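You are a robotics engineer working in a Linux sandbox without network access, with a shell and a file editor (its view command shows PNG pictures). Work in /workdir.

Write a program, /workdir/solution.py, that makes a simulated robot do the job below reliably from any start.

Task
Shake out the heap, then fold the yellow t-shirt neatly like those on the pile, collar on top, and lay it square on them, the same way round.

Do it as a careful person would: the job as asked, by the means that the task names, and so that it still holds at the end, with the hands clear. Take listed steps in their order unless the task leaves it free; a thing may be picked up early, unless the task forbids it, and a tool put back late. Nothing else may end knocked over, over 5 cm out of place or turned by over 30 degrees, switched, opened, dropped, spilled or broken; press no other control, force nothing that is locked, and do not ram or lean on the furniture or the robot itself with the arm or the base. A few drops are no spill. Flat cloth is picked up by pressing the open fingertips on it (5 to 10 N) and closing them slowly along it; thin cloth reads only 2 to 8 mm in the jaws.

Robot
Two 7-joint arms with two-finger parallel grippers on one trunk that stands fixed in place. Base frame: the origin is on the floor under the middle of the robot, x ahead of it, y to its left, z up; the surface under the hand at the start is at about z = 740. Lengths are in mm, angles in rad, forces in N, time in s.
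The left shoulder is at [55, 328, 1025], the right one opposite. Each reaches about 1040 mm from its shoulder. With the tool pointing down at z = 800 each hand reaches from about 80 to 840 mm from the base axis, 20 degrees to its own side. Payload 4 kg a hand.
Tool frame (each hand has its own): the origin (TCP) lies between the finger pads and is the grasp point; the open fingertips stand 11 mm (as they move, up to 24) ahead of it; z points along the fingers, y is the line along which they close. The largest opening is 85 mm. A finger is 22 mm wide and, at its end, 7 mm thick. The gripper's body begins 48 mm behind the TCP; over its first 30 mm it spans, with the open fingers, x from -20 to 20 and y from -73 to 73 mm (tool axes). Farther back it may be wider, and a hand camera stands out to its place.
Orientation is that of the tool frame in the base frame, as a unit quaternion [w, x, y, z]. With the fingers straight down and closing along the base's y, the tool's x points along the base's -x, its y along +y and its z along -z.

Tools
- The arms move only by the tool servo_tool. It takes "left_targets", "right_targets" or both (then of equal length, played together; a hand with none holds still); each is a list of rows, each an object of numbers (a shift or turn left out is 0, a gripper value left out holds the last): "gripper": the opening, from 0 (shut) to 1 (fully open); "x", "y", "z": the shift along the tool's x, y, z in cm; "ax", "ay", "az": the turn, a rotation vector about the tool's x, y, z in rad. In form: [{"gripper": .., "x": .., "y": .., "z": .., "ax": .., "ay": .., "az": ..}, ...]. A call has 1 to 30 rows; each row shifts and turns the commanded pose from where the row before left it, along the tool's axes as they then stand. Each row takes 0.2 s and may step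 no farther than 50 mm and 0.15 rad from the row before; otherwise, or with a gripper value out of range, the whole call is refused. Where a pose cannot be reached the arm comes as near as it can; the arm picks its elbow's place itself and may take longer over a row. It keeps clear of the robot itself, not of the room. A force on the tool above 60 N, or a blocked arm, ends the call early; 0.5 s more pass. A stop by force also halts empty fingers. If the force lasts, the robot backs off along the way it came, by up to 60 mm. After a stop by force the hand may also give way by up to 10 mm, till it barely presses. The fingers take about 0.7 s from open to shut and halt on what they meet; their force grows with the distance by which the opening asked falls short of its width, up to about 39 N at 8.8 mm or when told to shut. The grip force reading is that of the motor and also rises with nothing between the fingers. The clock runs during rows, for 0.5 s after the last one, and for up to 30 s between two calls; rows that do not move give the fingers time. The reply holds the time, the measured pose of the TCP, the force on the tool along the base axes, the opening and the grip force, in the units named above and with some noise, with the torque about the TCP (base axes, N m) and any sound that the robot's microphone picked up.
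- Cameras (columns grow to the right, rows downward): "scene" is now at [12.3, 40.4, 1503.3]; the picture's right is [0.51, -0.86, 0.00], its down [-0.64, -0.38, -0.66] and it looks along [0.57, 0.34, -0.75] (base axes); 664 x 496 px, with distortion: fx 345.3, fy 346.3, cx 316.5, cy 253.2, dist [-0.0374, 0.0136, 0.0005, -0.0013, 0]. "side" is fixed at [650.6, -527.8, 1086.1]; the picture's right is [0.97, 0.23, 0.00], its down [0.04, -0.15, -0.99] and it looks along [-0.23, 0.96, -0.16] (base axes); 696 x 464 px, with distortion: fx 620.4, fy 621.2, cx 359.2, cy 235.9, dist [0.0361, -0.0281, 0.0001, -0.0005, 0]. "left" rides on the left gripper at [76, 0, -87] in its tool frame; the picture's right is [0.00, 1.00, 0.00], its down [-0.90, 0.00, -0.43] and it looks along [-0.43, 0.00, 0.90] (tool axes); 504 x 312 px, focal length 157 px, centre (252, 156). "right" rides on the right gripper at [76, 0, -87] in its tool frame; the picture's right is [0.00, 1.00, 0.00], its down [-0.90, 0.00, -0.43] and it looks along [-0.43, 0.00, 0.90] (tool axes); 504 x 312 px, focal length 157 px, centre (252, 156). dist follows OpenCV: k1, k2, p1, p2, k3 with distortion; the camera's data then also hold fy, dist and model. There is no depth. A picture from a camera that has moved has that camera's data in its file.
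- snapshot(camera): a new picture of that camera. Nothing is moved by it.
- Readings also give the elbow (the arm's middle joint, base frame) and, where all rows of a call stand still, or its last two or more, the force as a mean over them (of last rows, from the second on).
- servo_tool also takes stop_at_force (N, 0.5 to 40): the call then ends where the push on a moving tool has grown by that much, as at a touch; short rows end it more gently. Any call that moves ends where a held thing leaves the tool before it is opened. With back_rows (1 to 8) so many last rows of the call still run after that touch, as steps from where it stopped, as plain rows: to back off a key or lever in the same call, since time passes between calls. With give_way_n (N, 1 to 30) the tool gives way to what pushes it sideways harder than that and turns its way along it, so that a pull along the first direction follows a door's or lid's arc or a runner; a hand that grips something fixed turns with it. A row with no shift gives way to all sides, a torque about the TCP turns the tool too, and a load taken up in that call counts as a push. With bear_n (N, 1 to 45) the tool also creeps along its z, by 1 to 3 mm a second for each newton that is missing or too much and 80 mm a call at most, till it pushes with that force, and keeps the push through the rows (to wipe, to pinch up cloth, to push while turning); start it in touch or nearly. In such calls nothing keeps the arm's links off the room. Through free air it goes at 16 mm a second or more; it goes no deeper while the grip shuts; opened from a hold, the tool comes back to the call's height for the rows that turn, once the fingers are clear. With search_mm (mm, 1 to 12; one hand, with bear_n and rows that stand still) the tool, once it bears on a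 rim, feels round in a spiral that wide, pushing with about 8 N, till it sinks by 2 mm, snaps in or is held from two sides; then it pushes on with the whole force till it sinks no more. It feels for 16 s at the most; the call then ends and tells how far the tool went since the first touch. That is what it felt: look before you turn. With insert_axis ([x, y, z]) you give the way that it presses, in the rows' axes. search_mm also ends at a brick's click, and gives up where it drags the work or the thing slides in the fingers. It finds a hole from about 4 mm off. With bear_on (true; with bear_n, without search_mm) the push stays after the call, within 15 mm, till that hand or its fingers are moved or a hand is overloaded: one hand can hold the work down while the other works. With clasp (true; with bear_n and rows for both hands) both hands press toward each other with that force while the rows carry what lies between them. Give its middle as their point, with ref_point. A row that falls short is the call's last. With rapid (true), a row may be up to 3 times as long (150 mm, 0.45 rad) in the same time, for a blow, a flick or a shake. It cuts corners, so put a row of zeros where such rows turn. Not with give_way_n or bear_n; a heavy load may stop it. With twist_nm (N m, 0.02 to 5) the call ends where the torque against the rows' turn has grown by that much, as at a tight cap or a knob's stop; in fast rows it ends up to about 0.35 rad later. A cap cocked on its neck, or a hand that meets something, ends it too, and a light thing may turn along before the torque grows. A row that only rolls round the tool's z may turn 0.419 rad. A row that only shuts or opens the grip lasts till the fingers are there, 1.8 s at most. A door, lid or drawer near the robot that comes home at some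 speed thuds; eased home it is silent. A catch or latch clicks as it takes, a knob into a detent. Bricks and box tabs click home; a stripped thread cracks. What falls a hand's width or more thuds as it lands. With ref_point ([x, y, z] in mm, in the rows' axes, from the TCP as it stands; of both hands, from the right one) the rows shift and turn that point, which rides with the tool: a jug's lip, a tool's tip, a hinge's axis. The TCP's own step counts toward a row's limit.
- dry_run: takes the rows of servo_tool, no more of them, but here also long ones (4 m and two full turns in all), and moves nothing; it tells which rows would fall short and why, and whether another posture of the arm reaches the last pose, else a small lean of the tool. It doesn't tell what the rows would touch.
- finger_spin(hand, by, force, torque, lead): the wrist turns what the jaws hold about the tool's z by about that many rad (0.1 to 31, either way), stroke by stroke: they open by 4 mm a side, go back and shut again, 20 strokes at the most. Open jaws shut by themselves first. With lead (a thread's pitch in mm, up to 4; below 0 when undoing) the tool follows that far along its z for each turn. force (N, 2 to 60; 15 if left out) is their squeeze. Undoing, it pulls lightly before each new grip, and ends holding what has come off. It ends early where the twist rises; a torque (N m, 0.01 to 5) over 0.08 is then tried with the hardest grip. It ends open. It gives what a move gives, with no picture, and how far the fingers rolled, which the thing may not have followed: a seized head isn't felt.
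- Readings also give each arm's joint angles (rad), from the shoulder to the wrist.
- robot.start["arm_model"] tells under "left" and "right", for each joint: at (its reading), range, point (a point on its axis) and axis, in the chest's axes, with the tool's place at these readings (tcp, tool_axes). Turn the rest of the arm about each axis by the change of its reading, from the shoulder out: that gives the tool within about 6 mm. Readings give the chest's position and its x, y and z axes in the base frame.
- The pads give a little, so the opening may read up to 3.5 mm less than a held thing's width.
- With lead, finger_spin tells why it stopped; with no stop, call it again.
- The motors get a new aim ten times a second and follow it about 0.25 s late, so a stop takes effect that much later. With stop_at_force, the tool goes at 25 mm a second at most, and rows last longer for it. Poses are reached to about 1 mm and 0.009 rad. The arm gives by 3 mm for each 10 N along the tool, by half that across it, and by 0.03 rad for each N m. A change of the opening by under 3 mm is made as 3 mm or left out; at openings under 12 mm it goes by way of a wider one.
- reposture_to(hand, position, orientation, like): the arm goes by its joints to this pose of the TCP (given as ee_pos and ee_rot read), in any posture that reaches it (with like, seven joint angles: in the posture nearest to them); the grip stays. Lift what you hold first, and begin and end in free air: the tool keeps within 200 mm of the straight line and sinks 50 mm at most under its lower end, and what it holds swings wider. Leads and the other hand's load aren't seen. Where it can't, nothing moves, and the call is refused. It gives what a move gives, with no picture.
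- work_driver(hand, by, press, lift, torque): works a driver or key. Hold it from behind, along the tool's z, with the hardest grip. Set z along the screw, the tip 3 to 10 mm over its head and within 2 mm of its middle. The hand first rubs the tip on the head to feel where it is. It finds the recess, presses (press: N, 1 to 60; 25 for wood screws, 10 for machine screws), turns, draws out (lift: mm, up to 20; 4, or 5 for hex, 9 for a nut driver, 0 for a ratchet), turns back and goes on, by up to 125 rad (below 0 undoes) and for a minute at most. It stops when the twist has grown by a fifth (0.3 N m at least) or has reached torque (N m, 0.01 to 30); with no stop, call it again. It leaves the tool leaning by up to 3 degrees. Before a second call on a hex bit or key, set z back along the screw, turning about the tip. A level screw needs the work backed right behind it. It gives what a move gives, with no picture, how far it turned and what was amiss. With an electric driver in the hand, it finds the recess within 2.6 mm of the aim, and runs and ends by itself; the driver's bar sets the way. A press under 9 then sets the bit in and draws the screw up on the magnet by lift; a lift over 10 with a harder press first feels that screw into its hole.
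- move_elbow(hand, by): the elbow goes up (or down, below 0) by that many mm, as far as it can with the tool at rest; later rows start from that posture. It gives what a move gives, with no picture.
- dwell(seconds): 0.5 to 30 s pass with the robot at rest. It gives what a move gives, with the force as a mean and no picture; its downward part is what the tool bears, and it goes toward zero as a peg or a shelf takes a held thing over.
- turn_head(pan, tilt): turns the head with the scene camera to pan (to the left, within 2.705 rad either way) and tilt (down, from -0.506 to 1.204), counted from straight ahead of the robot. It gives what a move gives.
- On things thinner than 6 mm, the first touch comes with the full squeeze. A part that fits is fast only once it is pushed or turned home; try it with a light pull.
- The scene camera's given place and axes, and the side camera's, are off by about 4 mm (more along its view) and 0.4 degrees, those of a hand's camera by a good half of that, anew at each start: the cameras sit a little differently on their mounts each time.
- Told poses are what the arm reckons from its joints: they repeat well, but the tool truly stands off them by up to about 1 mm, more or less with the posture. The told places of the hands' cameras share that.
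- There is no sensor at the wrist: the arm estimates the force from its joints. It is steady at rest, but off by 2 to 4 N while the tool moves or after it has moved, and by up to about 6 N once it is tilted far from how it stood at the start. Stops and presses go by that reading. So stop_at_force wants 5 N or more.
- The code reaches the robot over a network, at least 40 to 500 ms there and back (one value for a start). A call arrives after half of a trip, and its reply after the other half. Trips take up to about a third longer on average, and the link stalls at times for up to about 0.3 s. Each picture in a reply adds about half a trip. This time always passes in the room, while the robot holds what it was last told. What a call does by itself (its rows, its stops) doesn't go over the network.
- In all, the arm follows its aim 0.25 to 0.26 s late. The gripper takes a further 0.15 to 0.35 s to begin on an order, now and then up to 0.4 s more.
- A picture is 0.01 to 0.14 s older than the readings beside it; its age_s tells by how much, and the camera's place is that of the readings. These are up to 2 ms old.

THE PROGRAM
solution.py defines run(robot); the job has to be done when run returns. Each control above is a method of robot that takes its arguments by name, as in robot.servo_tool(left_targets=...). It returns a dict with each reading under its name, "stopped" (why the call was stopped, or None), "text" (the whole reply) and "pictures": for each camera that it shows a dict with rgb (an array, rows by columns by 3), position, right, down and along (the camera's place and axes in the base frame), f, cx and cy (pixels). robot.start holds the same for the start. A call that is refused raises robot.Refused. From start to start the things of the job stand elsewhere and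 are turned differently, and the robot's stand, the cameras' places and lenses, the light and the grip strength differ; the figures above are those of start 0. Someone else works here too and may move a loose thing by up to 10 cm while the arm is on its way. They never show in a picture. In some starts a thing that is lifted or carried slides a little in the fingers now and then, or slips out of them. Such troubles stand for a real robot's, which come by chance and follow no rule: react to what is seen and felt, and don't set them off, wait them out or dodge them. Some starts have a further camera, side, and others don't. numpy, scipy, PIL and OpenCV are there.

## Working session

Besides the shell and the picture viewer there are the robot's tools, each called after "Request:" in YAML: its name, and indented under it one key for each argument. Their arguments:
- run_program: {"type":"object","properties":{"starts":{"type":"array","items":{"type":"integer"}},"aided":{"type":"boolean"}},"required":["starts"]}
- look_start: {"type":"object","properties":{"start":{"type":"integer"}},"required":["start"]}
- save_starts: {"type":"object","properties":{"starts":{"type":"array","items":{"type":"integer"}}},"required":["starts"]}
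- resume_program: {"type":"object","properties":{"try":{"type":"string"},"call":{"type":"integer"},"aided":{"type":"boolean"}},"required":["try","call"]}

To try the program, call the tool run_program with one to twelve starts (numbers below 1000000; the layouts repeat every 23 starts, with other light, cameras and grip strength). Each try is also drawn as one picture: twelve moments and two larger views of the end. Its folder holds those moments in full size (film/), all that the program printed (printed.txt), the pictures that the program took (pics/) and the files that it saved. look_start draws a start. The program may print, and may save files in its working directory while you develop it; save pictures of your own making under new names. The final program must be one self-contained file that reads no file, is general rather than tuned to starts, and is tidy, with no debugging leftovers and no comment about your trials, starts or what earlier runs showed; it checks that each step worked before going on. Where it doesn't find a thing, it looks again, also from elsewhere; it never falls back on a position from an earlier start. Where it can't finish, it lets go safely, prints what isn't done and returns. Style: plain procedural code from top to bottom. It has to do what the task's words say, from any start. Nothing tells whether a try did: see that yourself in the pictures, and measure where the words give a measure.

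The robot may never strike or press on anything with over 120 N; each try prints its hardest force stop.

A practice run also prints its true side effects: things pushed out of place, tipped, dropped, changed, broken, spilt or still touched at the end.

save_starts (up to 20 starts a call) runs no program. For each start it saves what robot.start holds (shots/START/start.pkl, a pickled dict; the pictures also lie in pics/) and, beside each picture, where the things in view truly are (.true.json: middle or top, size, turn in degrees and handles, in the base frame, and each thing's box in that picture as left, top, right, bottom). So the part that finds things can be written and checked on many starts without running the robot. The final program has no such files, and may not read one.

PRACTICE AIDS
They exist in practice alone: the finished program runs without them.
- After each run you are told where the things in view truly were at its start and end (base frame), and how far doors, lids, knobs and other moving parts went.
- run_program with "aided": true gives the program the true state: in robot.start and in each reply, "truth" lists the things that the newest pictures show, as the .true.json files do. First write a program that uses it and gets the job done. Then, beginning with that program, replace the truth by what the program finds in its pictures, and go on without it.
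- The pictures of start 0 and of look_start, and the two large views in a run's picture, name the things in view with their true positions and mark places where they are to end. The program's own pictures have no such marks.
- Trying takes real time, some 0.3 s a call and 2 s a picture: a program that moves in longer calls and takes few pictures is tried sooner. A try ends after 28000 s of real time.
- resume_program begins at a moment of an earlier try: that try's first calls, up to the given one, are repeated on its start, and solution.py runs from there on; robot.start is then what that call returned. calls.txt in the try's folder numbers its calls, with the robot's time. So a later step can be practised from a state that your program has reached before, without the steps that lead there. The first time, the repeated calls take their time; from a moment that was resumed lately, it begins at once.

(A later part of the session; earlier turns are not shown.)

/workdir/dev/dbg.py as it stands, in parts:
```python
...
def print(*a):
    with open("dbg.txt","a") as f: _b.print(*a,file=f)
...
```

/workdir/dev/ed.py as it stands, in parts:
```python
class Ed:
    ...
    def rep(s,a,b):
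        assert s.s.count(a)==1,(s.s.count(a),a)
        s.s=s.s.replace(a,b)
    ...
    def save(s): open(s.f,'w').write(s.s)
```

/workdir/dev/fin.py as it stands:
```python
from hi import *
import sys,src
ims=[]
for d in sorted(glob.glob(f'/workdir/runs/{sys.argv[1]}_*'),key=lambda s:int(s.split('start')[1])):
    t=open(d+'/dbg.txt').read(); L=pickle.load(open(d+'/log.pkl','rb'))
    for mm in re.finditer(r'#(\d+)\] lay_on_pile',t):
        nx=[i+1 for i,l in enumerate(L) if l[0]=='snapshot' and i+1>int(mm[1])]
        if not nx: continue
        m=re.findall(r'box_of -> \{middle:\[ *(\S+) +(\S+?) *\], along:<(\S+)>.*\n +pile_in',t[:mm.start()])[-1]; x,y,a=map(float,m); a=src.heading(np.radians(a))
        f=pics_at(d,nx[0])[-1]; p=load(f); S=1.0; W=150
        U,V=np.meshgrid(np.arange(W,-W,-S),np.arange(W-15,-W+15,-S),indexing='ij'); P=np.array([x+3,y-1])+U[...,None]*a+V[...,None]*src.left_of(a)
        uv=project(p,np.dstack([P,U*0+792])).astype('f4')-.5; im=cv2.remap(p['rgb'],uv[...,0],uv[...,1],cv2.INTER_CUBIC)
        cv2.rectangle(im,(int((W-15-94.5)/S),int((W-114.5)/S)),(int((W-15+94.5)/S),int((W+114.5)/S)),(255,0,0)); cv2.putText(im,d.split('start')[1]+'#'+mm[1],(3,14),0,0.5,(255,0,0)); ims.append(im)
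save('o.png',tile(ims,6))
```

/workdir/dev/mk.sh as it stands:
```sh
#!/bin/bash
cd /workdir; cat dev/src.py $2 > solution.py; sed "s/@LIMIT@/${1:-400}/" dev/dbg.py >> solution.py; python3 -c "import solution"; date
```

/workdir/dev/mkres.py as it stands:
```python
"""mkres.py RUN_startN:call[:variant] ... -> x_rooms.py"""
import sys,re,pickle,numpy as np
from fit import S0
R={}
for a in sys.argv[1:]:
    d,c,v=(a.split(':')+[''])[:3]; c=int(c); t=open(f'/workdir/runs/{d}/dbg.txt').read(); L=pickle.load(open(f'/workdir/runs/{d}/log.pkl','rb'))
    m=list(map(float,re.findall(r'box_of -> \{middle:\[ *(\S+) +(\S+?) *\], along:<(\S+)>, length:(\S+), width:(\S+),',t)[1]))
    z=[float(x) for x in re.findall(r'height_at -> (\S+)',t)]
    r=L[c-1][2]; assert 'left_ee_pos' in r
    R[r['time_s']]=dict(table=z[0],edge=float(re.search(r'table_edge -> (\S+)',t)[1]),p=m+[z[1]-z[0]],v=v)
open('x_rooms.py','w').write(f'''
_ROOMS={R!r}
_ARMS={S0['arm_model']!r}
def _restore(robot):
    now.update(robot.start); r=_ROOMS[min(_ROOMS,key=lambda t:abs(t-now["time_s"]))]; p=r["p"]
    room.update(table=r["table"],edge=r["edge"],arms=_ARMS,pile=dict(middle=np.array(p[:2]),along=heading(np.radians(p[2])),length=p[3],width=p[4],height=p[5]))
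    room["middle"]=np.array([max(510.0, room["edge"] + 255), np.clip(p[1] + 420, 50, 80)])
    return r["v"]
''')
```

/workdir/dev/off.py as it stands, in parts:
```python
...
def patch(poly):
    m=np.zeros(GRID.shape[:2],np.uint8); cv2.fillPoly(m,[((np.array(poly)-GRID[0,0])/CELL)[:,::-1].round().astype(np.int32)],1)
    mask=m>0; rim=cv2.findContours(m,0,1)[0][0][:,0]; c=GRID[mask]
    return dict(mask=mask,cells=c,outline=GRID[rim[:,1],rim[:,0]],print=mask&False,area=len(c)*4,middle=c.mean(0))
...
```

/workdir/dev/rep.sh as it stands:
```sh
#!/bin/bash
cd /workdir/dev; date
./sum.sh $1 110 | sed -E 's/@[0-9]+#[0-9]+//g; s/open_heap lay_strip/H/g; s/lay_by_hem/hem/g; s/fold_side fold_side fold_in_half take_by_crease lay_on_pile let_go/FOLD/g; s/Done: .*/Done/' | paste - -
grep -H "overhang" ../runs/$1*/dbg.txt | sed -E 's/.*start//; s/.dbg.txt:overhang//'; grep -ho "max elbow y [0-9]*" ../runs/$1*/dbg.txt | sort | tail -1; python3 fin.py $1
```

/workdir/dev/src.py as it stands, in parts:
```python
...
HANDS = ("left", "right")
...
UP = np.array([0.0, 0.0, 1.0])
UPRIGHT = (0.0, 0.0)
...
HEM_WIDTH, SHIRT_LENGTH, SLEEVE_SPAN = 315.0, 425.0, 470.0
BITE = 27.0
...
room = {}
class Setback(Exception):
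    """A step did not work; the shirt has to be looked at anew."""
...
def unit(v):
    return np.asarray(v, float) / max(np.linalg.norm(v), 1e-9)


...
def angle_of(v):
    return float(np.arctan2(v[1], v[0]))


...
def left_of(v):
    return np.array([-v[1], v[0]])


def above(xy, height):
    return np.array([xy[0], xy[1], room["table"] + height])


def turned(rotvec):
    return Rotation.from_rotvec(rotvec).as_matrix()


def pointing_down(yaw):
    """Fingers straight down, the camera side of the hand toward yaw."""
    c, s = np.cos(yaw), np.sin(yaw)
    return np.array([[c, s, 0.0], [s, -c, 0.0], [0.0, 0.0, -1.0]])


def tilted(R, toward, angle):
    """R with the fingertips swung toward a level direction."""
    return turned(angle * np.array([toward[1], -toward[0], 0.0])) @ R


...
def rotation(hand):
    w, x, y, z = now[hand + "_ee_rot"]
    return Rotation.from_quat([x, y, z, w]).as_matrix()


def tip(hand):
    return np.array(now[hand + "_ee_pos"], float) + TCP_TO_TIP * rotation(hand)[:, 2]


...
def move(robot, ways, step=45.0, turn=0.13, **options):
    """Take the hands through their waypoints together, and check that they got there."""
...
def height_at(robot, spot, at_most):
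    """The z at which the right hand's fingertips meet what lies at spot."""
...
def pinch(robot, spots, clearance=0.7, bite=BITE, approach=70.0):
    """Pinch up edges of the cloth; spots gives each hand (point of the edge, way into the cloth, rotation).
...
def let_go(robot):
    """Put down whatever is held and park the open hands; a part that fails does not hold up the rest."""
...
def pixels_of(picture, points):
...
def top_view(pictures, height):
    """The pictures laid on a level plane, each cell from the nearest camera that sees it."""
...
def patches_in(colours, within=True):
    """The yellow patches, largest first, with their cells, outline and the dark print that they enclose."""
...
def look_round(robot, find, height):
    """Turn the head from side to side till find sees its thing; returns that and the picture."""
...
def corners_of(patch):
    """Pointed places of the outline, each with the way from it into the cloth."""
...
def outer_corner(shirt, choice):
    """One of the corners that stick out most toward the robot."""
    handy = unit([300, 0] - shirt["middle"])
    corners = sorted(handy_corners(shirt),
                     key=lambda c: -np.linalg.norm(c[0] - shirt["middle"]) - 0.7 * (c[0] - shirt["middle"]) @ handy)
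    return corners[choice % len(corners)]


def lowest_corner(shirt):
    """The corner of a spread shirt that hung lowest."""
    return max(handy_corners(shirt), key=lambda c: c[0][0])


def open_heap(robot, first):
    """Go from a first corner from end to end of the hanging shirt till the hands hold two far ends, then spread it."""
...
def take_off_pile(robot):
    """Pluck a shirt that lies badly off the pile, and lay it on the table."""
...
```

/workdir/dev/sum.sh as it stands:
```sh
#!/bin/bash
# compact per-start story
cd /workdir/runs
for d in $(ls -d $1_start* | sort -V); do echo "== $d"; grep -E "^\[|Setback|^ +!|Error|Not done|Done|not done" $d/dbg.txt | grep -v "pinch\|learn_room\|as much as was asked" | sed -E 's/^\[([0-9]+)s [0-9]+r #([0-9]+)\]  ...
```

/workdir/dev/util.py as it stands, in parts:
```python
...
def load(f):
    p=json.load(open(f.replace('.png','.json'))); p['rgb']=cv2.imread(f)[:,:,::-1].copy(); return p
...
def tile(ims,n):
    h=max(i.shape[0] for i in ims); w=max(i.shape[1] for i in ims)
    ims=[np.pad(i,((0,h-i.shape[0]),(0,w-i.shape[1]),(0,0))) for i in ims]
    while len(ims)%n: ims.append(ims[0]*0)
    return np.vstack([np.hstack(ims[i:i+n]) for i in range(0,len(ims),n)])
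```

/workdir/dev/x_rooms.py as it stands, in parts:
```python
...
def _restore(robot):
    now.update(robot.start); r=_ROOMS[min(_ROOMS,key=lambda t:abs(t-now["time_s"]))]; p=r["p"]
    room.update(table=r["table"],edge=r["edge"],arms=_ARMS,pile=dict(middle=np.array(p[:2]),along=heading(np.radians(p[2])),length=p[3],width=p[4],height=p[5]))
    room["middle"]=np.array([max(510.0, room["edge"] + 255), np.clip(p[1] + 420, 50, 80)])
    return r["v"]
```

```bash
cd /workdir/dev; cp src.py src_032.py; cat ed.py; python3 - <<'E'
from ed import Ed
e=Ed()
e.rep('''HEM_TUCK = 14.0
''','''HEM_TUCK, SHOULDER_TUCK = 14.0, 4.0
''')
e.rep('''    """The largest yellow patch that is not the pile; None if there is none."""''','''    """The largest yellow patch beside the pile; None if it is too small to be the shirt."""''')
e.rep('''    return next(iter(patches_in(top_view(pictures, height), free > 0)), None)''','''    patches = patches_in(top_view(pictures, height), free > 0)
    return patches[0] if patches and patches[0]["area"] > HEM_WIDTH * SHIRT_LENGTH / 9 else None''')
e.rep('''for hand, corner in zip(HANDS, corners)},
          approach=35)''','''for hand, corner in zip(HANDS, corners)},
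          bite=BITE + 3, approach=35)''')
e.rep('''"right": max(SLEEVE_SPAN / 2 - edges["right"], 0) / 6}''','''"right": SHOULDER_TUCK + max(SLEEVE_SPAN / 2 - edges["right"], 0) / 6}''')
e.rep('''    crease = length - room["pile"]["length"]
''','''    crease = length - room["pile"]["length"] + 2
''')
e.rep('''    """Pluck a shirt that lies badly off the pile, and lay it on the table."""
    spot = room["pile"]["middle"]
    height = height_at(robot, spot, room["pile"]["height"] + 80) - room["table"]
''','''    """Pluck a shirt that lies badly off the pile, and lay it on the table."""
    spot = room["pile"]["middle"]
    height = height_at(robot, spot, room["pile"]["height"] + 80) - room["table"]
    if height < room["pile"]["height"] + 2:
        raise Setback("the shirt is neither on the table nor on the pile")
''')
e.rep('''    over_pile = False
    for attempt''','''    for attempt''')
e.rep('''            if over_pile:
                over_pile = False
                take_off_pile(robot)''','''            if attempt and not look_round(robot, shirt_in, 15.0)[0]:
                take_off_pile(robot)''')
e.rep('''            over_pile = True
''','')
e.rep('''        except (Setback, robot.Refused) as trouble:
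            print("Setback:", trouble)
            let_go(robot)''','''        except (Setback, robot.Refused) as trouble:
            print("Setback:", trouble)
            let_go(robot)
        except (ValueError, IndexError):
            print("Setback: a part that is to be measured is not in the picture")
            let_go(robot)''')
e.rep('ATTEMPTS = 6','ATTEMPTS = 8')
e.rep('''        seen = ndimage.map_coordinates(yellow, pixels_of(picture, point - np.outer(drops, UP))[::-1], order=0) > 0
        point[2] -= drops[np.argmax(seen)]''','''        cloth = ndimage.map_coordinates(yellow, pixels_of(picture, point - np.outer(drops, UP))[::-1], order=0) > 0
        point[2] -= drops[np.argmax(cloth)]''')
e.save()
E
grep -H "take_off_pile" -A3 ../runs/0[23]*/dbg.txt | grep height_at; awk 'length>120{print FNR": "length}' src.py | tr '\n' ' '
```

```text
class Ed:
    def __init__(s,f='/workdir/dev/src.py'): s.f=f; s.s=open(f).read()
    def rep(s,a,b):
        assert s.s.count(a)==1,(s.s.count(a),a)
        s.s=s.s.replace(a,b)
    def swap(s,first,nxt,new):
        a=s.s.index(first); b=s.s.index(nxt,a+1) if nxt else len(s.s)
        s.s=s.s[:a]+new+s.s[b:]
    def save(s): open(s.f,'w').write(s.s)
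../runs/022_start23/dbg.txt-     height_at -> 787.90
../runs/022_start25/dbg.txt-     height_at -> 788.70
../runs/022_start33/dbg.txt-     height_at -> 790.10
../runs/022_start38/dbg.txt-     height_at -> 788.50
../runs/023_start27/dbg.txt-     height_at -> 790.80
../runs/023_start27/dbg.txt-     height_at -> 790.50
../runs/032_start53/dbg.txt-     height_at -> 789.70
../runs/032_start63/dbg.txt-     height_at -> 790.60
../runs/032_start71/dbg.txt-     height_at -> 789.60
234: 123 327: 121 508: 124 596: 124 636: 136 670: 125 671: 126 744: 127 759: 123 764: 123 797: 124 814: 123 854: 126 911: 122 921: 126 928: 123 
```

```bash
cd /workdir/dev; python3 - <<'E'
from ed import Ed
e=Ed()
e.rep('''    """Go by the joints to point, with the elbow swung to the right by elbow and the camera side of the hand toward yaw."""''','''    """Go by the joints to point, with the elbow swung to the right by elbow and the hand's camera toward yaw."""''')
e.rep('''    move(robot, {hand: [(tip(hand) + offset, rotation(hand)) for offset in offsets for _ in range(2)] for hand in hands},
         step=140, turn=0.42, rapid=True)''','''    ways = {hand: [(tip(hand) + offset, rotation(hand)) for offset in offsets for _ in range(2)] for hand in hands}
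    move(robot, ways, step=140, turn=0.42, rapid=True)''')
e.rep('''    """The patch that is a full rectangle with the emblem on it, with its box along to the collar; None if there is none."""''','''    """The full rectangle with the emblem on it, with its box along to the collar; None if there is none."""''')
e.rep('''            inside, outside''' if False else '''        inside, outside = (np.vstack([np.column_stack([u, 0 * u + depth])]
                                     + [np.column_stack([s * (half + margin * (1 + v / 60)), v]) for s in (-1, 1)])
                           for depth, margin in ((22, -12), (-27, 10)))''','''        inside, outside = (np.vstack([np.column_stack([u, 0 * u + depth])]
                                     + [np.column_stack([s * (half + margin * (1 + v / 60)), v]) for s in (-1, 1)])
                           for depth, margin in ((22, -12), (-27, 10)))''')
e.rep('''    local = (patch["cells"] - origin) @ np.array([along, out]).T
    marks = np.array([(at, local[np.abs(local[:, 0] - at) < 3, 1].max(initial=-999)) for at in np.arange(first, last, 8.0)])''','''    u, v = ((patch["cells"] - origin) @ np.array([along, out]).T).T
    marks = np.array([(at, v[np.abs(u - at) < 3].max(initial=-999)) for at in np.arange(first, last, 8.0)])''')
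e.rep('''    move(robot, {hand: [(above([x, y + s * dy], height), R) for dy, height in ((-175 - 15 * s, 530), (25, 280), (235, 50), (275, 25))]})''','''    draw = ((-175 - 15 * s, 530), (25, 280), (235, 50), (275, 25))
    move(robot, {hand: [(above([x, y + s * dy], height), R) for dy, height in draw]})''')
e.rep('''    axes, room_needed = np.array([pile["along"], left_of(pile["along"])]), np.array([pile["length"], pile["width"]]) / 2 + 55
    corners = [c for c in corners_of(shirt) if c[0][1] < 370 and (np.abs(axes @ (c[0] - pile["middle"])) > room_needed).any()]''','''    axes, gap = np.array([pile["along"], left_of(pile["along"])]), np.array([pile["length"], pile["width"]]) / 2 + 55
    corners = [c for c in corners_of(shirt)
               if c[0][1] < WALL_LIMIT and (np.abs(axes @ (c[0] - pile["middle"])) > gap).any()]''')
e.s=e.s.replace('ELBOW_LIMIT','WALL_LIMIT')
e.rep('''    pinch(robot, {hand: (corner, hem["up"], turned(facing * UP) @ grips[hand]) for hand, corner in zip(HANDS, corners)},
          bite=BITE + 3, approach=35)''','''    spots = {hand: (corner, hem["up"], turned(facing * UP) @ grips[hand]) for hand, corner in zip(HANDS, corners)}
    pinch(robot, spots, bite=BITE + 3, approach=35)''')
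e.rep('''    lay = [(centre + [0, dy], height, facing, 0, inward) for dy, height, inward in
           ((-190, 370, (0.5, 0.2)), (-20, 215, (0.3, 0.45)), (140, 35, (0.1, 0.45)), (175, 8, (0, 0.38)), (185, 6, (0, 0.3)))]''','''    lay = [(centre + [0, dy], height, facing, 0, inward)
           for dy, height, inward in ((-190, 370, (0.5, 0.2)), (-20, 215, (0.3, 0.45)), (140, 35, (0.1, 0.45)),
                                      (175, 8, (0, 0.38)), (185, 6, (0, 0.3)))]''')
e.rep('''    return {"origin": origin + (far - near) / 2 * left_of(up), "up": unit(up + (far_slope - near_slope) / 2 * left_of(up)),
''','''    return {"origin": origin + (far - near) / 2 * left_of(up),
            "up": unit(up + (far_slope - near_slope) / 2 * left_of(up)),
''')
e.rep('''    """The frame from the middle of the hem to the collar, if the shirt lies open on its front with the hem to the left."""''','''    """The frame from the hem's middle to the collar, if the shirt lies open on its front with the hem to the left."""''')
e.rep('''            open_heap(robot, lowest_corner(shirt) if done[-1:] in (["heap"], ["sleeves"]) else outer_corner(shirt, attempt))
            done.append("heap")''','''            was_spread = done[-1:] in (["heap"], ["sleeves"])
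            done.append("heap")
            open_heap(robot, lowest_corner(shirt) if was_spread else outer_corner(shirt, attempt))''')
e.rep('''    lay = [(end + out * hang * ahead, top + 21 + height * hang, goal, forward, UPRIGHT)
           for out, height in ((1.15, 1.08), (1.12, 0.92), (0.85, 0.82), (0.5, 0.62), (0.25, 0.37), (0.08, 0.13), (0, 0))]''','''    arc = ((1.15, 1.08), (1.12, 0.92), (0.85, 0.82), (0.5, 0.62), (0.25, 0.37), (0.08, 0.13), (0, 0))
    lay = [(end + out * hang * ahead, top + 21 + height * hang, goal, forward, UPRIGHT) for out, height in arc]''')
e.rep('''    """Whether the shirt on the pile, seen from above, has the pile's size, edges and way round, with nothing sticking out."""''','''    """Whether the shirt, seen from above, has the pile's size, edges and way round, with nothing sticking out."""''')
e.rep('''    reach, pile_reach = (np.percentile((patch["cells"] - pile["middle"]) @ sides.T, 99.9, axis=0) for patch in (top, pile))
''','''    reach, pile_reach = (np.percentile((p["cells"] - pile["middle"]) @ sides.T, 99.9, axis=0) for p in (top, pile))
''')
e.save()
E
awk 'length>120{print FNR": "length}' src.py; python3 -m pyflakes src.py 2>&1 | head; ./mk.sh 1500
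```

```text
819: 123
859: 126
python3.13: No module named pyflakes
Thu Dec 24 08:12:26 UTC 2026
```

Request:
run_program:
  starts: [72,73,74,75,76,77,78,79,80,81,82,83]

```text
start 72: the program ran to its end; ended at 270 s after 105 calls; force stops 0; side effects: none; picture: runs/036_start72/film.png
truly, at the start (base frame, mm): yellow t-shirt middle [593.0, 250.0, 772.0], its own corners (two of the hem, then the upper outer ends) [[611.0, 327.0, 741.0], [598.0, 255.0, 741.0], [485.0, 230.0, 741.0], [682.0, 281.0, 741.0]], the middle of its top edge [548.0, 175.0, 745.0], 21% lying open
truly, at the end (base frame, mm): yellow t-shirt middle [391.0, -481.0, 798.0], its own corners (two of the hem, then the upper outer ends) [[453.0, -447.0, 787.0], [463.0, -497.0, 789.0], [429.0, -451.0, 811.0], [456.0, -467.0, 805.0]], the middle of its top edge [509.0, -454.0, 783.0], 28% lying open; folded yellow t-shirt middle [409.0, -477.0, 771.0], turned -73.0 degrees; folded yellow t-shirt middle [418.0, -466.0, 750.0], turned -76.0 degrees

start 73: the program ran to its end; ended at 256 s after 105 calls; force stops 0; side effects: none; picture: runs/036_start73/film.png
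truly, at the start (base frame, mm): yellow t-shirt middle [671.0, 347.0, 772.0], its own corners (two of the hem, then the upper outer ends) [[670.0, 426.0, 741.0], [675.0, 353.0, 741.0], [571.0, 301.0, 741.0], [750.0, 398.0, 741.0]], the middle of its top edge [645.0, 264.0, 745.0], 21% lying open
truly, at the end (base frame, mm): yellow t-shirt middle [437.0, -470.0, 799.0], its own corners (two of the hem, then the upper outer ends) [[477.0, -420.0, 793.0], [531.0, -489.0, 788.0], [497.0, -444.0, 800.0], [486.0, -447.0, 795.0]], the middle of its top edge [555.0, -422.0, 783.0], 28% lying open; folded yellow t-shirt middle [458.0, -464.0, 771.0], turned -71.0 degrees; folded yellow t-shirt middle [467.0, -454.0, 750.0], turned -74.0 degrees

start 74: the program ran to its end; ended at 257 s after 105 calls; force stops 0; side effects: none; picture: runs/036_start74/film.png
truly, at the start (base frame, mm): yellow t-shirt middle [621.0, 262.0, 772.0], its own corners (two of the hem, then the upper outer ends) [[611.0, 340.0, 741.0], [624.0, 269.0, 741.0], [525.0, 206.0, 741.0], [694.0, 321.0, 741.0]], the middle of its top edge [603.0, 177.0, 745.0], 20% lying open
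truly, at the end (base frame, mm): yellow t-shirt middle [396.0, -506.0, 796.0], its own corners (two of the hem, then the upper outer ends) [[495.0, -502.0, 784.0], [477.0, -575.0, 786.0], [425.0, -512.0, 805.0], [444.0, -513.0, 807.0]], the middle of its top edge [507.0, -522.0, 783.0], 27% lying open; folded yellow t-shirt middle [412.0, -510.0, 771.0], turned -104.0 degrees; folded yellow t-shirt middle [421.0, -511.0, 750.0], turned -107.0 degrees

start 75: the program ran to its end; ended at 256 s after 105 calls; force stops 0; side effects: none; picture: runs/036_start75/film.png
truly, at the start (base frame, mm): yellow t-shirt middle [676.0, 380.0, 772.0], its own corners (two of the hem, then the upper outer ends) [[683.0, 459.0, 741.0], [680.0, 386.0, 741.0], [571.0, 346.0, 741.0], [760.0, 422.0, 741.0]], the middle of its top edge [641.0, 300.0, 745.0], 21% lying open
truly, at the end (base frame, mm): yellow t-shirt middle [496.0, -443.0, 796.0], its own corners (two of the hem, then the upper outer ends) [[579.0, -463.0, 784.0], [564.0, -494.0, 787.0], [547.0, -419.0, 801.0], [530.0, -470.0, 805.0]], the middle of its top edge [602.0, -503.0, 783.0], 28% lying open; folded yellow t-shirt middle [503.0, -451.0, 771.0], turned -115.0 degrees; folded yellow t-shirt middle [512.0, -447.0, 750.0], turned -118.0 degrees

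start 76: the program ran to its end; ended at 366 s after 130 calls; force stops 0; side effects: none; picture: runs/036_start76/film.png
truly, at the start (base frame, mm): yellow t-shirt middle [614.0, 305.0, 772.0], its own corners (two of the hem, then the upper outer ends) [[642.0, 379.0, 741.0], [620.0, 310.0, 741.0], [504.0, 299.0, 741.0], [707.0, 325.0, 741.0]], the middle of its top edge [560.0, 237.0, 745.0], 20% lying open
truly, at the end (base frame, mm): yellow t-shirt middle [435.0, -447.0, 796.0], its own corners (two of the hem, then the upper outer ends) [[535.0, -408.0, 786.0], [516.0, -466.0, 793.0], [478.0, -432.0, 813.0], [472.0, -457.0, 806.0]], the middle of its top edge [551.0, -436.0, 783.0], 26% lying open; folded yellow t-shirt middle [453.0, -445.0, 771.0], turned -86.0 degrees; folded yellow t-shirt middle [466.0, -438.0, 750.0], turned -88.0 degrees

start 77: the program ran to its end; ended at 636 s after 229 calls; force stops 0; side effects: none; picture: runs/036_start77/film.png
truly, at the start (base frame, mm): yellow t-shirt middle [659.0, 254.0, 772.0], its own corners (two of the hem, then the upper outer ends) [[678.0, 331.0, 741.0], [664.0, 259.0, 741.0], [550.0, 235.0, 741.0], [749.0, 283.0, 741.0]], the middle of its top edge [613.0, 180.0, 745.0], 21% lying open
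truly, at the end (base frame, mm): yellow t-shirt middle [481.0, -495.0, 798.0], its own corners (two of the hem, then the upper outer ends) [[592.0, -497.0, 788.0], [543.0, -563.0, 790.0], [488.0, -512.0, 804.0], [494.0, -520.0, 794.0]], the middle of its top edge [592.0, -519.0, 783.0], 26% lying open; folded yellow t-shirt middle [480.0, -497.0, 771.0], turned -109.0 degrees; folded yellow t-shirt middle [490.0, -495.0, 750.0], turned -112.0 degrees

start 78: the program ran to its end; ended at 242 s after 105 calls; force stops 0; side effects: none; picture: runs/036_start78/film.png
truly, at the start (base frame, mm): yellow t-shirt middle [585.0, 441.0, 772.0], its own corners (two of the hem, then the upper outer ends) [[554.0, 515.0, 741.0], [586.0, 449.0, 741.0], [508.0, 362.0, 741.0], [639.0, 519.0, 741.0]], the middle of its top edge [591.0, 355.0, 745.0], 20% lying open; folded yellow t-shirt middle [450.0, -356.0, 771.0], turned -82.0 degrees
truly, at the end (base frame, mm): yellow t-shirt middle [443.0, -356.0, 795.0], its own corners (two of the hem, then the upper outer ends) [[532.0, -290.0, 788.0], [543.0, -387.0, 786.0], [459.0, -324.0, 807.0], [491.0, -397.0, 794.0]], the middle of its top edge [559.0, -341.0, 783.0], 28% lying open; folded yellow t-shirt middle [450.0, -356.0, 771.0], turned -82.0 degrees; folded yellow t-shirt middle [461.0, -345.0, 750.0], turned -84.0 degrees

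start 79: the program ran to its end; ended at 249 s after 105 calls; force stops 0; side effects: none; picture: runs/036_start79/film.png
truly, at the start (base frame, mm): yellow t-shirt middle [658.0, 287.0, 772.0], its own corners (two of the hem, then the upper outer ends) [[681.0, 363.0, 741.0], [663.0, 292.0, 741.0], [548.0, 275.0, 741.0], [749.0, 312.0, 741.0]], the middle of its top edge [607.0, 216.0, 745.0], 20% lying open
truly, at the end (base frame, mm): yellow t-shirt middle [557.0, -522.0, 796.0], its own corners (two of the hem, then the upper outer ends) [[653.0, -458.0, 787.0], [669.0, -578.0, 790.0], [614.0, -513.0, 799.0], [596.0, -515.0, 796.0]], the middle of its top edge [663.0, -489.0, 784.0], 27% lying open; folded yellow t-shirt middle [564.0, -521.0, 771.0], turned -80.0 degrees; folded yellow t-shirt middle [575.0, -509.0, 750.0], turned -83.0 degrees

start 80: the program ran to its end; ended at 240 s after 105 calls; force stops 0; side effects: none; picture: runs/036_start80/film.png
truly, at the start (base frame, mm): yellow t-shirt middle [680.0, 273.0, 772.0], its own corners (two of the hem, then the upper outer ends) [[685.0, 352.0, 741.0], [684.0, 279.0, 741.0], [576.0, 236.0, 741.0], [763.0, 318.0, 741.0]], the middle of its top edge [647.0, 193.0, 745.0], 20% lying open
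truly, at the end (base frame, mm): yellow t-shirt middle [465.0, -495.0, 797.0], its own corners (two of the hem, then the upper outer ends) [[564.0, -472.0, 788.0], [554.0, -562.0, 787.0], [503.0, -464.0, 807.0], [493.0, -518.0, 806.0]], the middle of its top edge [581.0, -521.0, 783.0], 27% lying open; folded yellow t-shirt middle [481.0, -490.0, 771.0], turned -96.0 degrees; folded yellow t-shirt middle [491.0, -492.0, 750.0], turned -99.0 degrees

start 81: the program ran to its end; ended at 273 s after 105 calls; force stops 0; side effects: none; picture: runs/036_start81/film.png
truly, at the start (base frame, mm): yellow t-shirt middle [613.0, 267.0, 772.0], its own corners (two of the hem, then the upper outer ends) [[598.0, 345.0, 741.0], [615.0, 275.0, 741.0], [521.0, 206.0, 741.0], [682.0, 331.0, 741.0]], the middle of its top edge [600.0, 181.0, 745.0], 21% lying open
truly, at the end (base frame, mm): yellow t-shirt middle [436.0, -500.0, 796.0], its own corners (two of the hem, then the upper outer ends) [[489.0, -457.0, 786.0], [524.0, -530.0, 785.0], [445.0, -459.0, 805.0], [483.0, -516.0, 801.0]], the middle of its top edge [561.0, -465.0, 782.0], 29% lying open; folded yellow t-shirt middle [450.0, -498.0, 771.0], turned -70.0 degrees; folded yellow t-shirt middle [458.0, -489.0, 750.0], turned -73.0 degrees

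start 82: the program ran to its end; ended at 258 s after 105 calls; force stops 0; side effects: none; picture: runs/036_start82/film.png
truly, at the start (base frame, mm): yellow t-shirt middle [617.0, 309.0, 772.0], its own corners (two of the hem, then the upper outer ends) [[594.0, 385.0, 741.0], [619.0, 317.0, 741.0], [532.0, 238.0, 741.0], [679.0, 380.0, 741.0]], the middle of its top edge [614.0, 222.0, 745.0], 21% lying open
truly, at the end (base frame, mm): yellow t-shirt middle [438.0, -514.0, 797.0], its own corners (two of the hem, then the upper outer ends) [[512.0, -443.0, 783.0], [534.0, -534.0, 786.0], [463.0, -484.0, 809.0], [472.0, -501.0, 805.0]], the middle of its top edge [554.0, -479.0, 783.0], 27% lying open; folded yellow t-shirt middle [454.0, -508.0, 771.0], turned -71.0 degrees; folded yellow t-shirt middle [463.0, -498.0, 750.0], turned -74.0 degrees

start 83: the program ran to its end; ended at 251 s after 105 calls; force stops 0; side effects: none; picture: runs/036_start83/film.png
truly, at the start (base frame, mm): yellow t-shirt middle [606.0, 395.0, 772.0], its own corners (two of the hem, then the upper outer ends) [[589.0, 473.0, 741.0], [608.0, 403.0, 741.0], [516.0, 332.0, 741.0], [673.0, 461.0, 741.0]], the middle of its top edge [596.0, 309.0, 745.0], 21% lying open
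truly, at the end (base frame, mm): yellow t-shirt middle [396.0, -406.0, 795.0], its own corners (two of the hem, then the upper outer ends) [[462.0, -323.0, 793.0], [499.0, -423.0, 787.0], [430.0, -352.0, 796.0], [452.0, -393.0, 798.0]], the middle of its top edge [506.0, -368.0, 783.0], 28% lying open; folded yellow t-shirt middle [402.0, -406.0, 771.0], turned -71.0 degrees; folded yellow t-shirt middle [411.0, -396.0, 750.0], turned -73.0 degrees
```

```bash
cd /workdir/dev; ./rep.sh 036
```

```text
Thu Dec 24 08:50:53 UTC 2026
== 036_start72	H spread hem FOLD Done
== 036_start73	H spread hem FOLD Done
== 036_start74	H spread hem FOLD Done
== 036_start75	H spread hem FOLD Done
== 036_start76	H lay_strip spread spread hem FOLD Done
== 036_start77	H spread hem FOLD take_off_pile lay_strip let_go H spread spread hem FOLD Done
== 036_start78	H spread hem FOLD Done
== 036_start79	H spread hem FOLD Done
== 036_start80	H spread hem FOLD Done
== 036_start81	H spread hem FOLD Done
== 036_start82	H spread hem FOLD Done
== 036_start83	H spread hem FOLD Done
72 [ 1.9  3.9 12.1  0. ] [0.6 4.6 1.4] [2.  2.6 4.9] [ 1.1 11.1]
73 [ 6.   4.8 15.1  4. ] [4.1 1.8 3.6] [-10.5   3.6  -7.3] [2.  3.1]
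74 [ 8.4  9.8  6.8 -7.2] [3.6 7.5 0.4] [-9.3 15.7 -1.7] [10.6 -4.5]
75 [ 2.6 -1.8  3.4  7.5] [1.3 1.1 1.5] [-4.1  2.2  2.2] [ 0.6 12.2]
76 [ 2.6 -0.6  7.7 -2.9] [3.3 1.7 1. ] [-7.2  3.8 -0.6] [-0.6 -2.4]
77 [ 8.1  3.3  1.7 14.3] [3.4 2.4 0.5] [-9.6  6.3  1. ] [16.9 19.6]
77 [ 3.1 -3.1 -3.   8. ] [4.2 2.7 2.2] [-7.   5.3  7.1] [ 6.2 23.6]
78 [ 5.2  4.5 -1.5  8.4] [2.6 3.3 0.4] [-4.9  9.  -1.3] [ 1.5 12. ]
79 [ 5.4 14.1 -2.7  1.3] [0.6 8.6 0.3] [-0.3 15.  -1. ] [14.2  2.2]
80 [-3.  13.2  5.9  0.5] [2.2 4.3 1.3] [ 0.  10.4  3.6] [-10.9   8.7]
81 [ 6.6  2.5  6.8 11.2] [1.2 0.9 0.3] [-3.5  2.3  1.3] [ 2.  17.2]
82 [ 1.  10.9  8.  -0. ] [2.  3.8 0.2] [-4.3  9.2 -0.4] [10.6  6.3]
83 [5.8 7.1 1.3 7.1] [3.3 7.5 1.2] [-7.9  4.3 -3.6] [0.9 8.6]
max elbow y 359
```

View /workdir/dev/o.png

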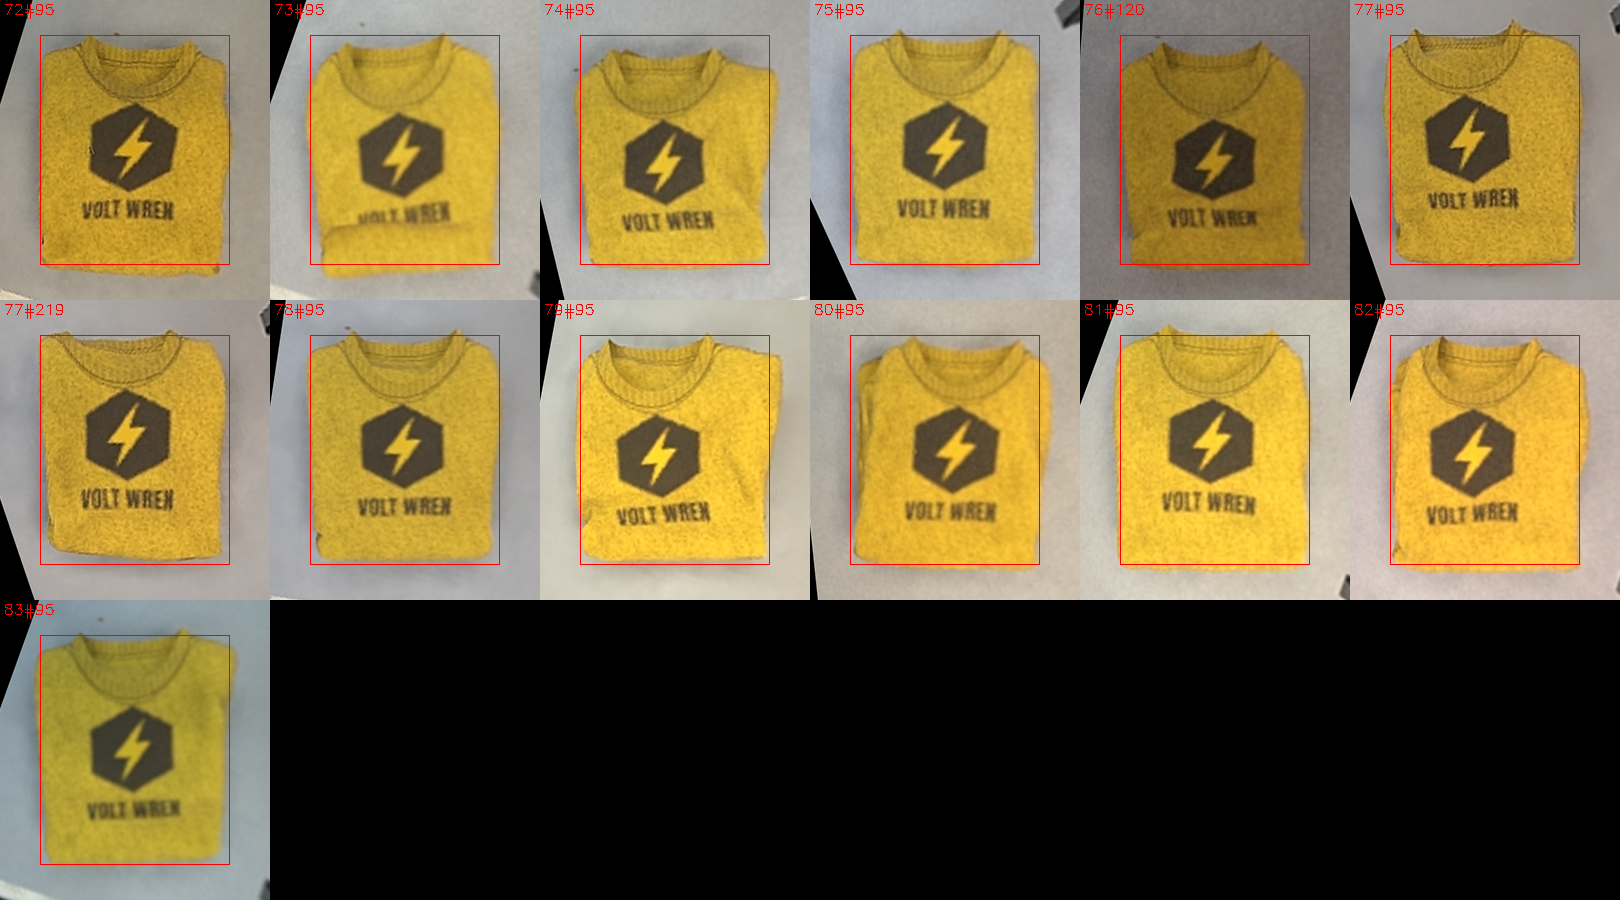

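```bash
cd /workdir/dev; python3 - <<'E'
from util import *
im=cv2.imread('/workdir/runs/036_start73/film.png'); print(im.shape)
import glob
print([ (f.split('/')[-1],cv2.imread(f).shape) for f in sorted(glob.glob('/workdir/runs/036_start73/film/*'))][-2:])
E
```

```text
(1000, 1280, 3)
[('10_220s.png', (400, 640, 3)), ('11_256s.png', (400, 640, 3))]
```

View /workdir/runs/036_start73/film.png

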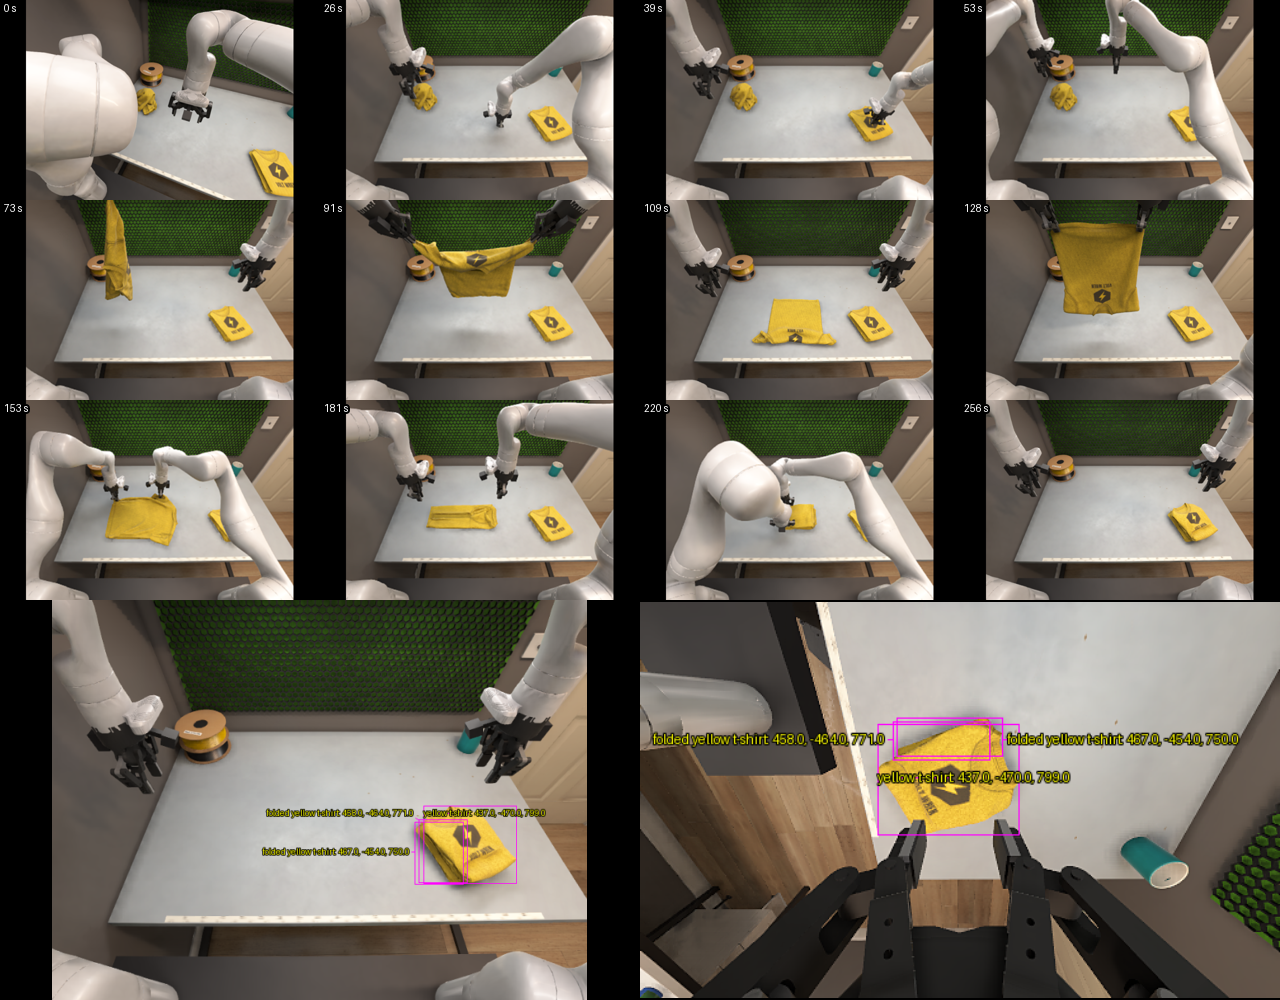

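```bash
cd /workdir/dev; python3 - <<'E'
import pickle,glob,numpy as np,re
for d in sorted(glob.glob('/workdir/runs/02[1-9]_*')+glob.glob('/workdir/runs/03[01]_*')):
    try: L=pickle.load(open(d+'/log.pkl','rb'))
    except Exception: continue
    T=[(i+1,t) for i,l in enumerate(L) if l[0]=='snapshot' for t in l[2].get('truth',[]) if t['name']=='yellow t-shirt']
    if not T: continue
    print(d[-11:],' '.join(f"{i}:{t['top_z']:.0f}/{t['lies_open']}" for i,t in T[-9:][::2]),T[-1][1]['centre'],np.array(T[-1][1]['corners']).astype(int).tolist())
    P=[t for l in L for t in l[2].get('truth',[]) if t['name'].startswith('folded')]
print(P[-2:])
E
```

```text
021_start10 120:767/0.87 128:1304/0.19 135:771/0.88 140:768/0.85 149:778/0.7 [625.0, 24.0, 748.0] [[433, 207, 757], [490, -146, 755], [793, -112, 751], [631, 230, 760]]
021_start11 124:767/0.73 136:769/0.59 147:791/0.36 157:794/0.56 160:794/0.56 [437.0, -25.0, 750.0] [[332, 209, 746], [331, -215, 748], [568, -212, 743], [569, 136, 742]]
021_start13 63:766/0.98 72:770/0.76 81:773/0.53 92:790/0.26 107:818/0.27 [441.0, -511.0, 796.0] [[334, -448, 795], [386, -621, 805], [569, -562, 793], [515, -396, 788]]
021_start15 64:765/0.94 73:772/0.71 82:779/0.54 93:780/0.29 108:820/0.27 [432.0, -479.0, 797.0] [[341, -395, 810], [350, -578, 795], [552, -554, 802], [531, -392, 788]]
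021_start16 88:761/0.99 97:773/0.76 106:767/0.51 117:783/0.26 132:824/0.27 [400.0, -475.0, 796.0] [[302, -401, 791], [337, -572, 822], [523, -540, 792], [469, -352, 786]]
021_start17 74:762/0.99 83:766/0.77 92:772/0.54 103:780/0.26 118:818/0.29 [389.0, -474.0, 795.0] [[277, -530, 809], [469, -591, 787], [522, -421, 792], [329, -366, 809]]
021_start19 59:768/0.96 68:769/0.75 77:774/0.54 88:774/0.27 103:818/0.28 [401.0, -508.0, 794.0] [[289, -569, 814], [465, -627, 787], [523, -444, 798], [348, -397, 800]]
/021_start2 63:772/0.96 72:774/0.75 81:774/0.53 92:786/0.27 107:818/0.3 [579.0, -466.0, 794.0] [[476, -543, 807], [701, -540, 793], [692, -388, 797], [493, -369, 800]]
021_start20 59:775/0.98 68:771/0.75 77:768/0.52 88:775/0.26 103:822/0.28 [384.0, -499.0, 796.0] [[290, -569, 816], [479, -601, 798], [502, -436, 796], [314, -396, 809]]
/021_start3 63:761/0.98 72:769/0.76 81:769/0.54 92:778/0.27 107:822/0.29 [391.0, -478.0, 794.0] [[280, -421, 808], [336, -592, 792], [519, -533, 809], [453, -354, 784]]
/021_start7 83:760/0.96 94:780/0.76 103:779/0.53 114:783/0.27 129:821/0.29 [433.0, -451.0, 794.0] [[342, -365, 796], [348, -544, 807], [531, -544, 795], [532, -350, 786]]
/021_start8 63:763/0.99 72:766/0.77 81:769/0.54 92:775/0.28 107:818/0.28 [462.0, -487.0, 794.0] [[347, -546, 810], [534, -597, 807], [591, -430, 785], [413, -376, 803]]
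024_start48 2:769/0.94 11:776/0.67 [595.0, 36.0, 746.0] [[455, 250, 747], [409, -96, 754], [712, -161, 742], [683, 274, 748]]
025_start32 10:779/0.22 13:1020/0.08 16:1042/0.08 19:824/0.23 26:818/0.26 [439.0, -357.0, 796.0] [[339, -287, 804], [361, -453, 802], [555, -420, 801], [530, -258, 793]]
[{'name': 'folded yellow t-shirt', 'centre': [449.0, -356.0, 771.0], 'size': [189.0, 229.0, 21.0], 'yaw': -82.0, 'tilt': 0, 'foot_top_z': [761.0, 782.0]}, {'name': 'folded yellow t-shirt', 'centre': [461.0, -346.0, 750.0], 'size': [189.0, 229.0, 21.0], 'yaw': -84.0, 'tilt': 0, 'foot_top_z': [738.0, 762.0]}]
```

```bash
cd /workdir/dev; cp src.py src_036.py; python3 mkres.py 036_start73:105:v 036_start76:130:v 036_start75:105:v; cat > x_test.py <<'E'

def run(robot):
    v=_restore(robot); pile=room["pile"]; out=left_of(pile["along"])
    R=tilted(pointing_down(angle_of(pile["along"])),-out,0.6)
    move(robot,{"right":[(above(pile["middle"]+190*out+60*-pile["along"],200),R,0),(above(pile["middle"]+150*out+60*-pile["along"],16),R,0)]})
    cv2.imwrite(f"v_0_right.png",robot.snapshot(camera="right")["pictures"]["right"]["rgb"][...,::-1])
E
./mk.sh 900 "dev/x_rooms.py dev/x_test.py"; head -2 x_rooms.py
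```

```text
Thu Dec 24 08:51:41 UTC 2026

_ROOMS={255.8: {'table': 740.1, 'edge': 226.0, 'p': [453.5, -465.5, 18.9, 213.24, 179.13, 40.10000000000002], 'v': 'v'}, 365.4: {'table': 739.9, 'edge': 242.0, 'p': [447.3, -444.1, 3.7, 213.85, 179.67, 40.200000000000045], 'v': 'v'}, 255.6: {'table': 740.2, 'edge': 242.0, 'p': [500.1, -445.3, -24.9, 214.24, 180.36, 40.39999999999998], 'v': 'v'}}
```

Request:
resume_program:
  try: "036_start73"
  call: 105
  aided: true

```text
start 73: the program ran to its end; ended at 261 s after 2 calls; force stops 0; side effects: none; picture: runs/037_start73/film.png
truly, at the start (base frame, mm): yellow t-shirt middle [671.0, 347.0, 772.0], its own corners (two of the hem, then the upper outer ends) [[670.0, 426.0, 741.0], [675.0, 353.0, 741.0], [571.0, 301.0, 741.0], [750.0, 398.0, 741.0]], the middle of its top edge [645.0, 264.0, 745.0], 21% lying open
truly, at the end (base frame, mm): yellow t-shirt middle [437.0, -470.0, 799.0], its own corners (two of the hem, then the upper outer ends) [[477.0, -420.0, 793.0], [531.0, -489.0, 788.0], [497.0, -444.0, 800.0], [486.0, -447.0, 795.0]], the middle of its top edge [555.0, -422.0, 783.0], 28% lying open; folded yellow t-shirt middle [467.0, -454.0, 750.0], turned -74.0 degrees; folded yellow t-shirt middle [458.0, -464.0, 771.0], turned -71.0 degrees
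```

Request:
resume_program:
  try: "036_start76"
  call: 130
  aided: true

```text
start 76: the program ran to its end; ended at 371 s after 2 calls; force stops 0; side effects: none; picture: runs/038_start76/film.png
truly, at the start (base frame, mm): yellow t-shirt middle [614.0, 305.0, 772.0], its own corners (two of the hem, then the upper outer ends) [[642.0, 379.0, 741.0], [620.0, 310.0, 741.0], [504.0, 299.0, 741.0], [707.0, 325.0, 741.0]], the middle of its top edge [560.0, 237.0, 745.0], 20% lying open
truly, at the end (base frame, mm): yellow t-shirt middle [435.0, -447.0, 796.0], its own corners (two of the hem, then the upper outer ends) [[535.0, -408.0, 786.0], [516.0, -466.0, 793.0], [478.0, -432.0, 813.0], [472.0, -457.0, 806.0]], the middle of its top edge [551.0, -436.0, 783.0], 26% lying open; folded yellow t-shirt middle [466.0, -438.0, 750.0], turned -88.0 degrees; folded yellow t-shirt middle [453.0, -445.0, 771.0], turned -86.0 degrees
```

```bash
cd /workdir/dev; cat ../runs/03[78]*/dbg.txt | cut -c1-250; python3 - <<'E'
from util import *
import glob
save('o.png',tile([cv2.resize(cv2.imread(f)[:,:,::-1],None,fx=1.8,fy=1.8,interpolation=cv2.INTER_CUBIC) for f in sorted(glob.glob('/workdir/runs/03[78]*/v_0_right.png'))],2))
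E
```

```text
      truth {'own_corners': [[477, -420, 793], [531, -489, 788], [497, -444, 800], [486, -447, 795]], 'neck': [555, -422, 783], 'top_z': 825, 'lies_open': 0.28}
room {table:740.10, edge:226.00, pile:{middle:[ 453.5 -465.5], along:<18.9>, length:213.24, width:179.13, height:40.10}, middle:[510.  50.]} max elbow y 318.9 real 677
      truth {'own_corners': [[535, -408, 786], [516, -466, 793], [478, -432, 813], [472, -457, 806]], 'neck': [551, -436, 783], 'top_z': 825, 'lies_open': 0.26}
room {table:739.90, edge:242.00, pile:{middle:[ 447.3 -444.1], along:<3.7>, length:213.85, width:179.67, height:40.20}, middle:[510.  50.]} max elbow y 318.1 real 1024
```

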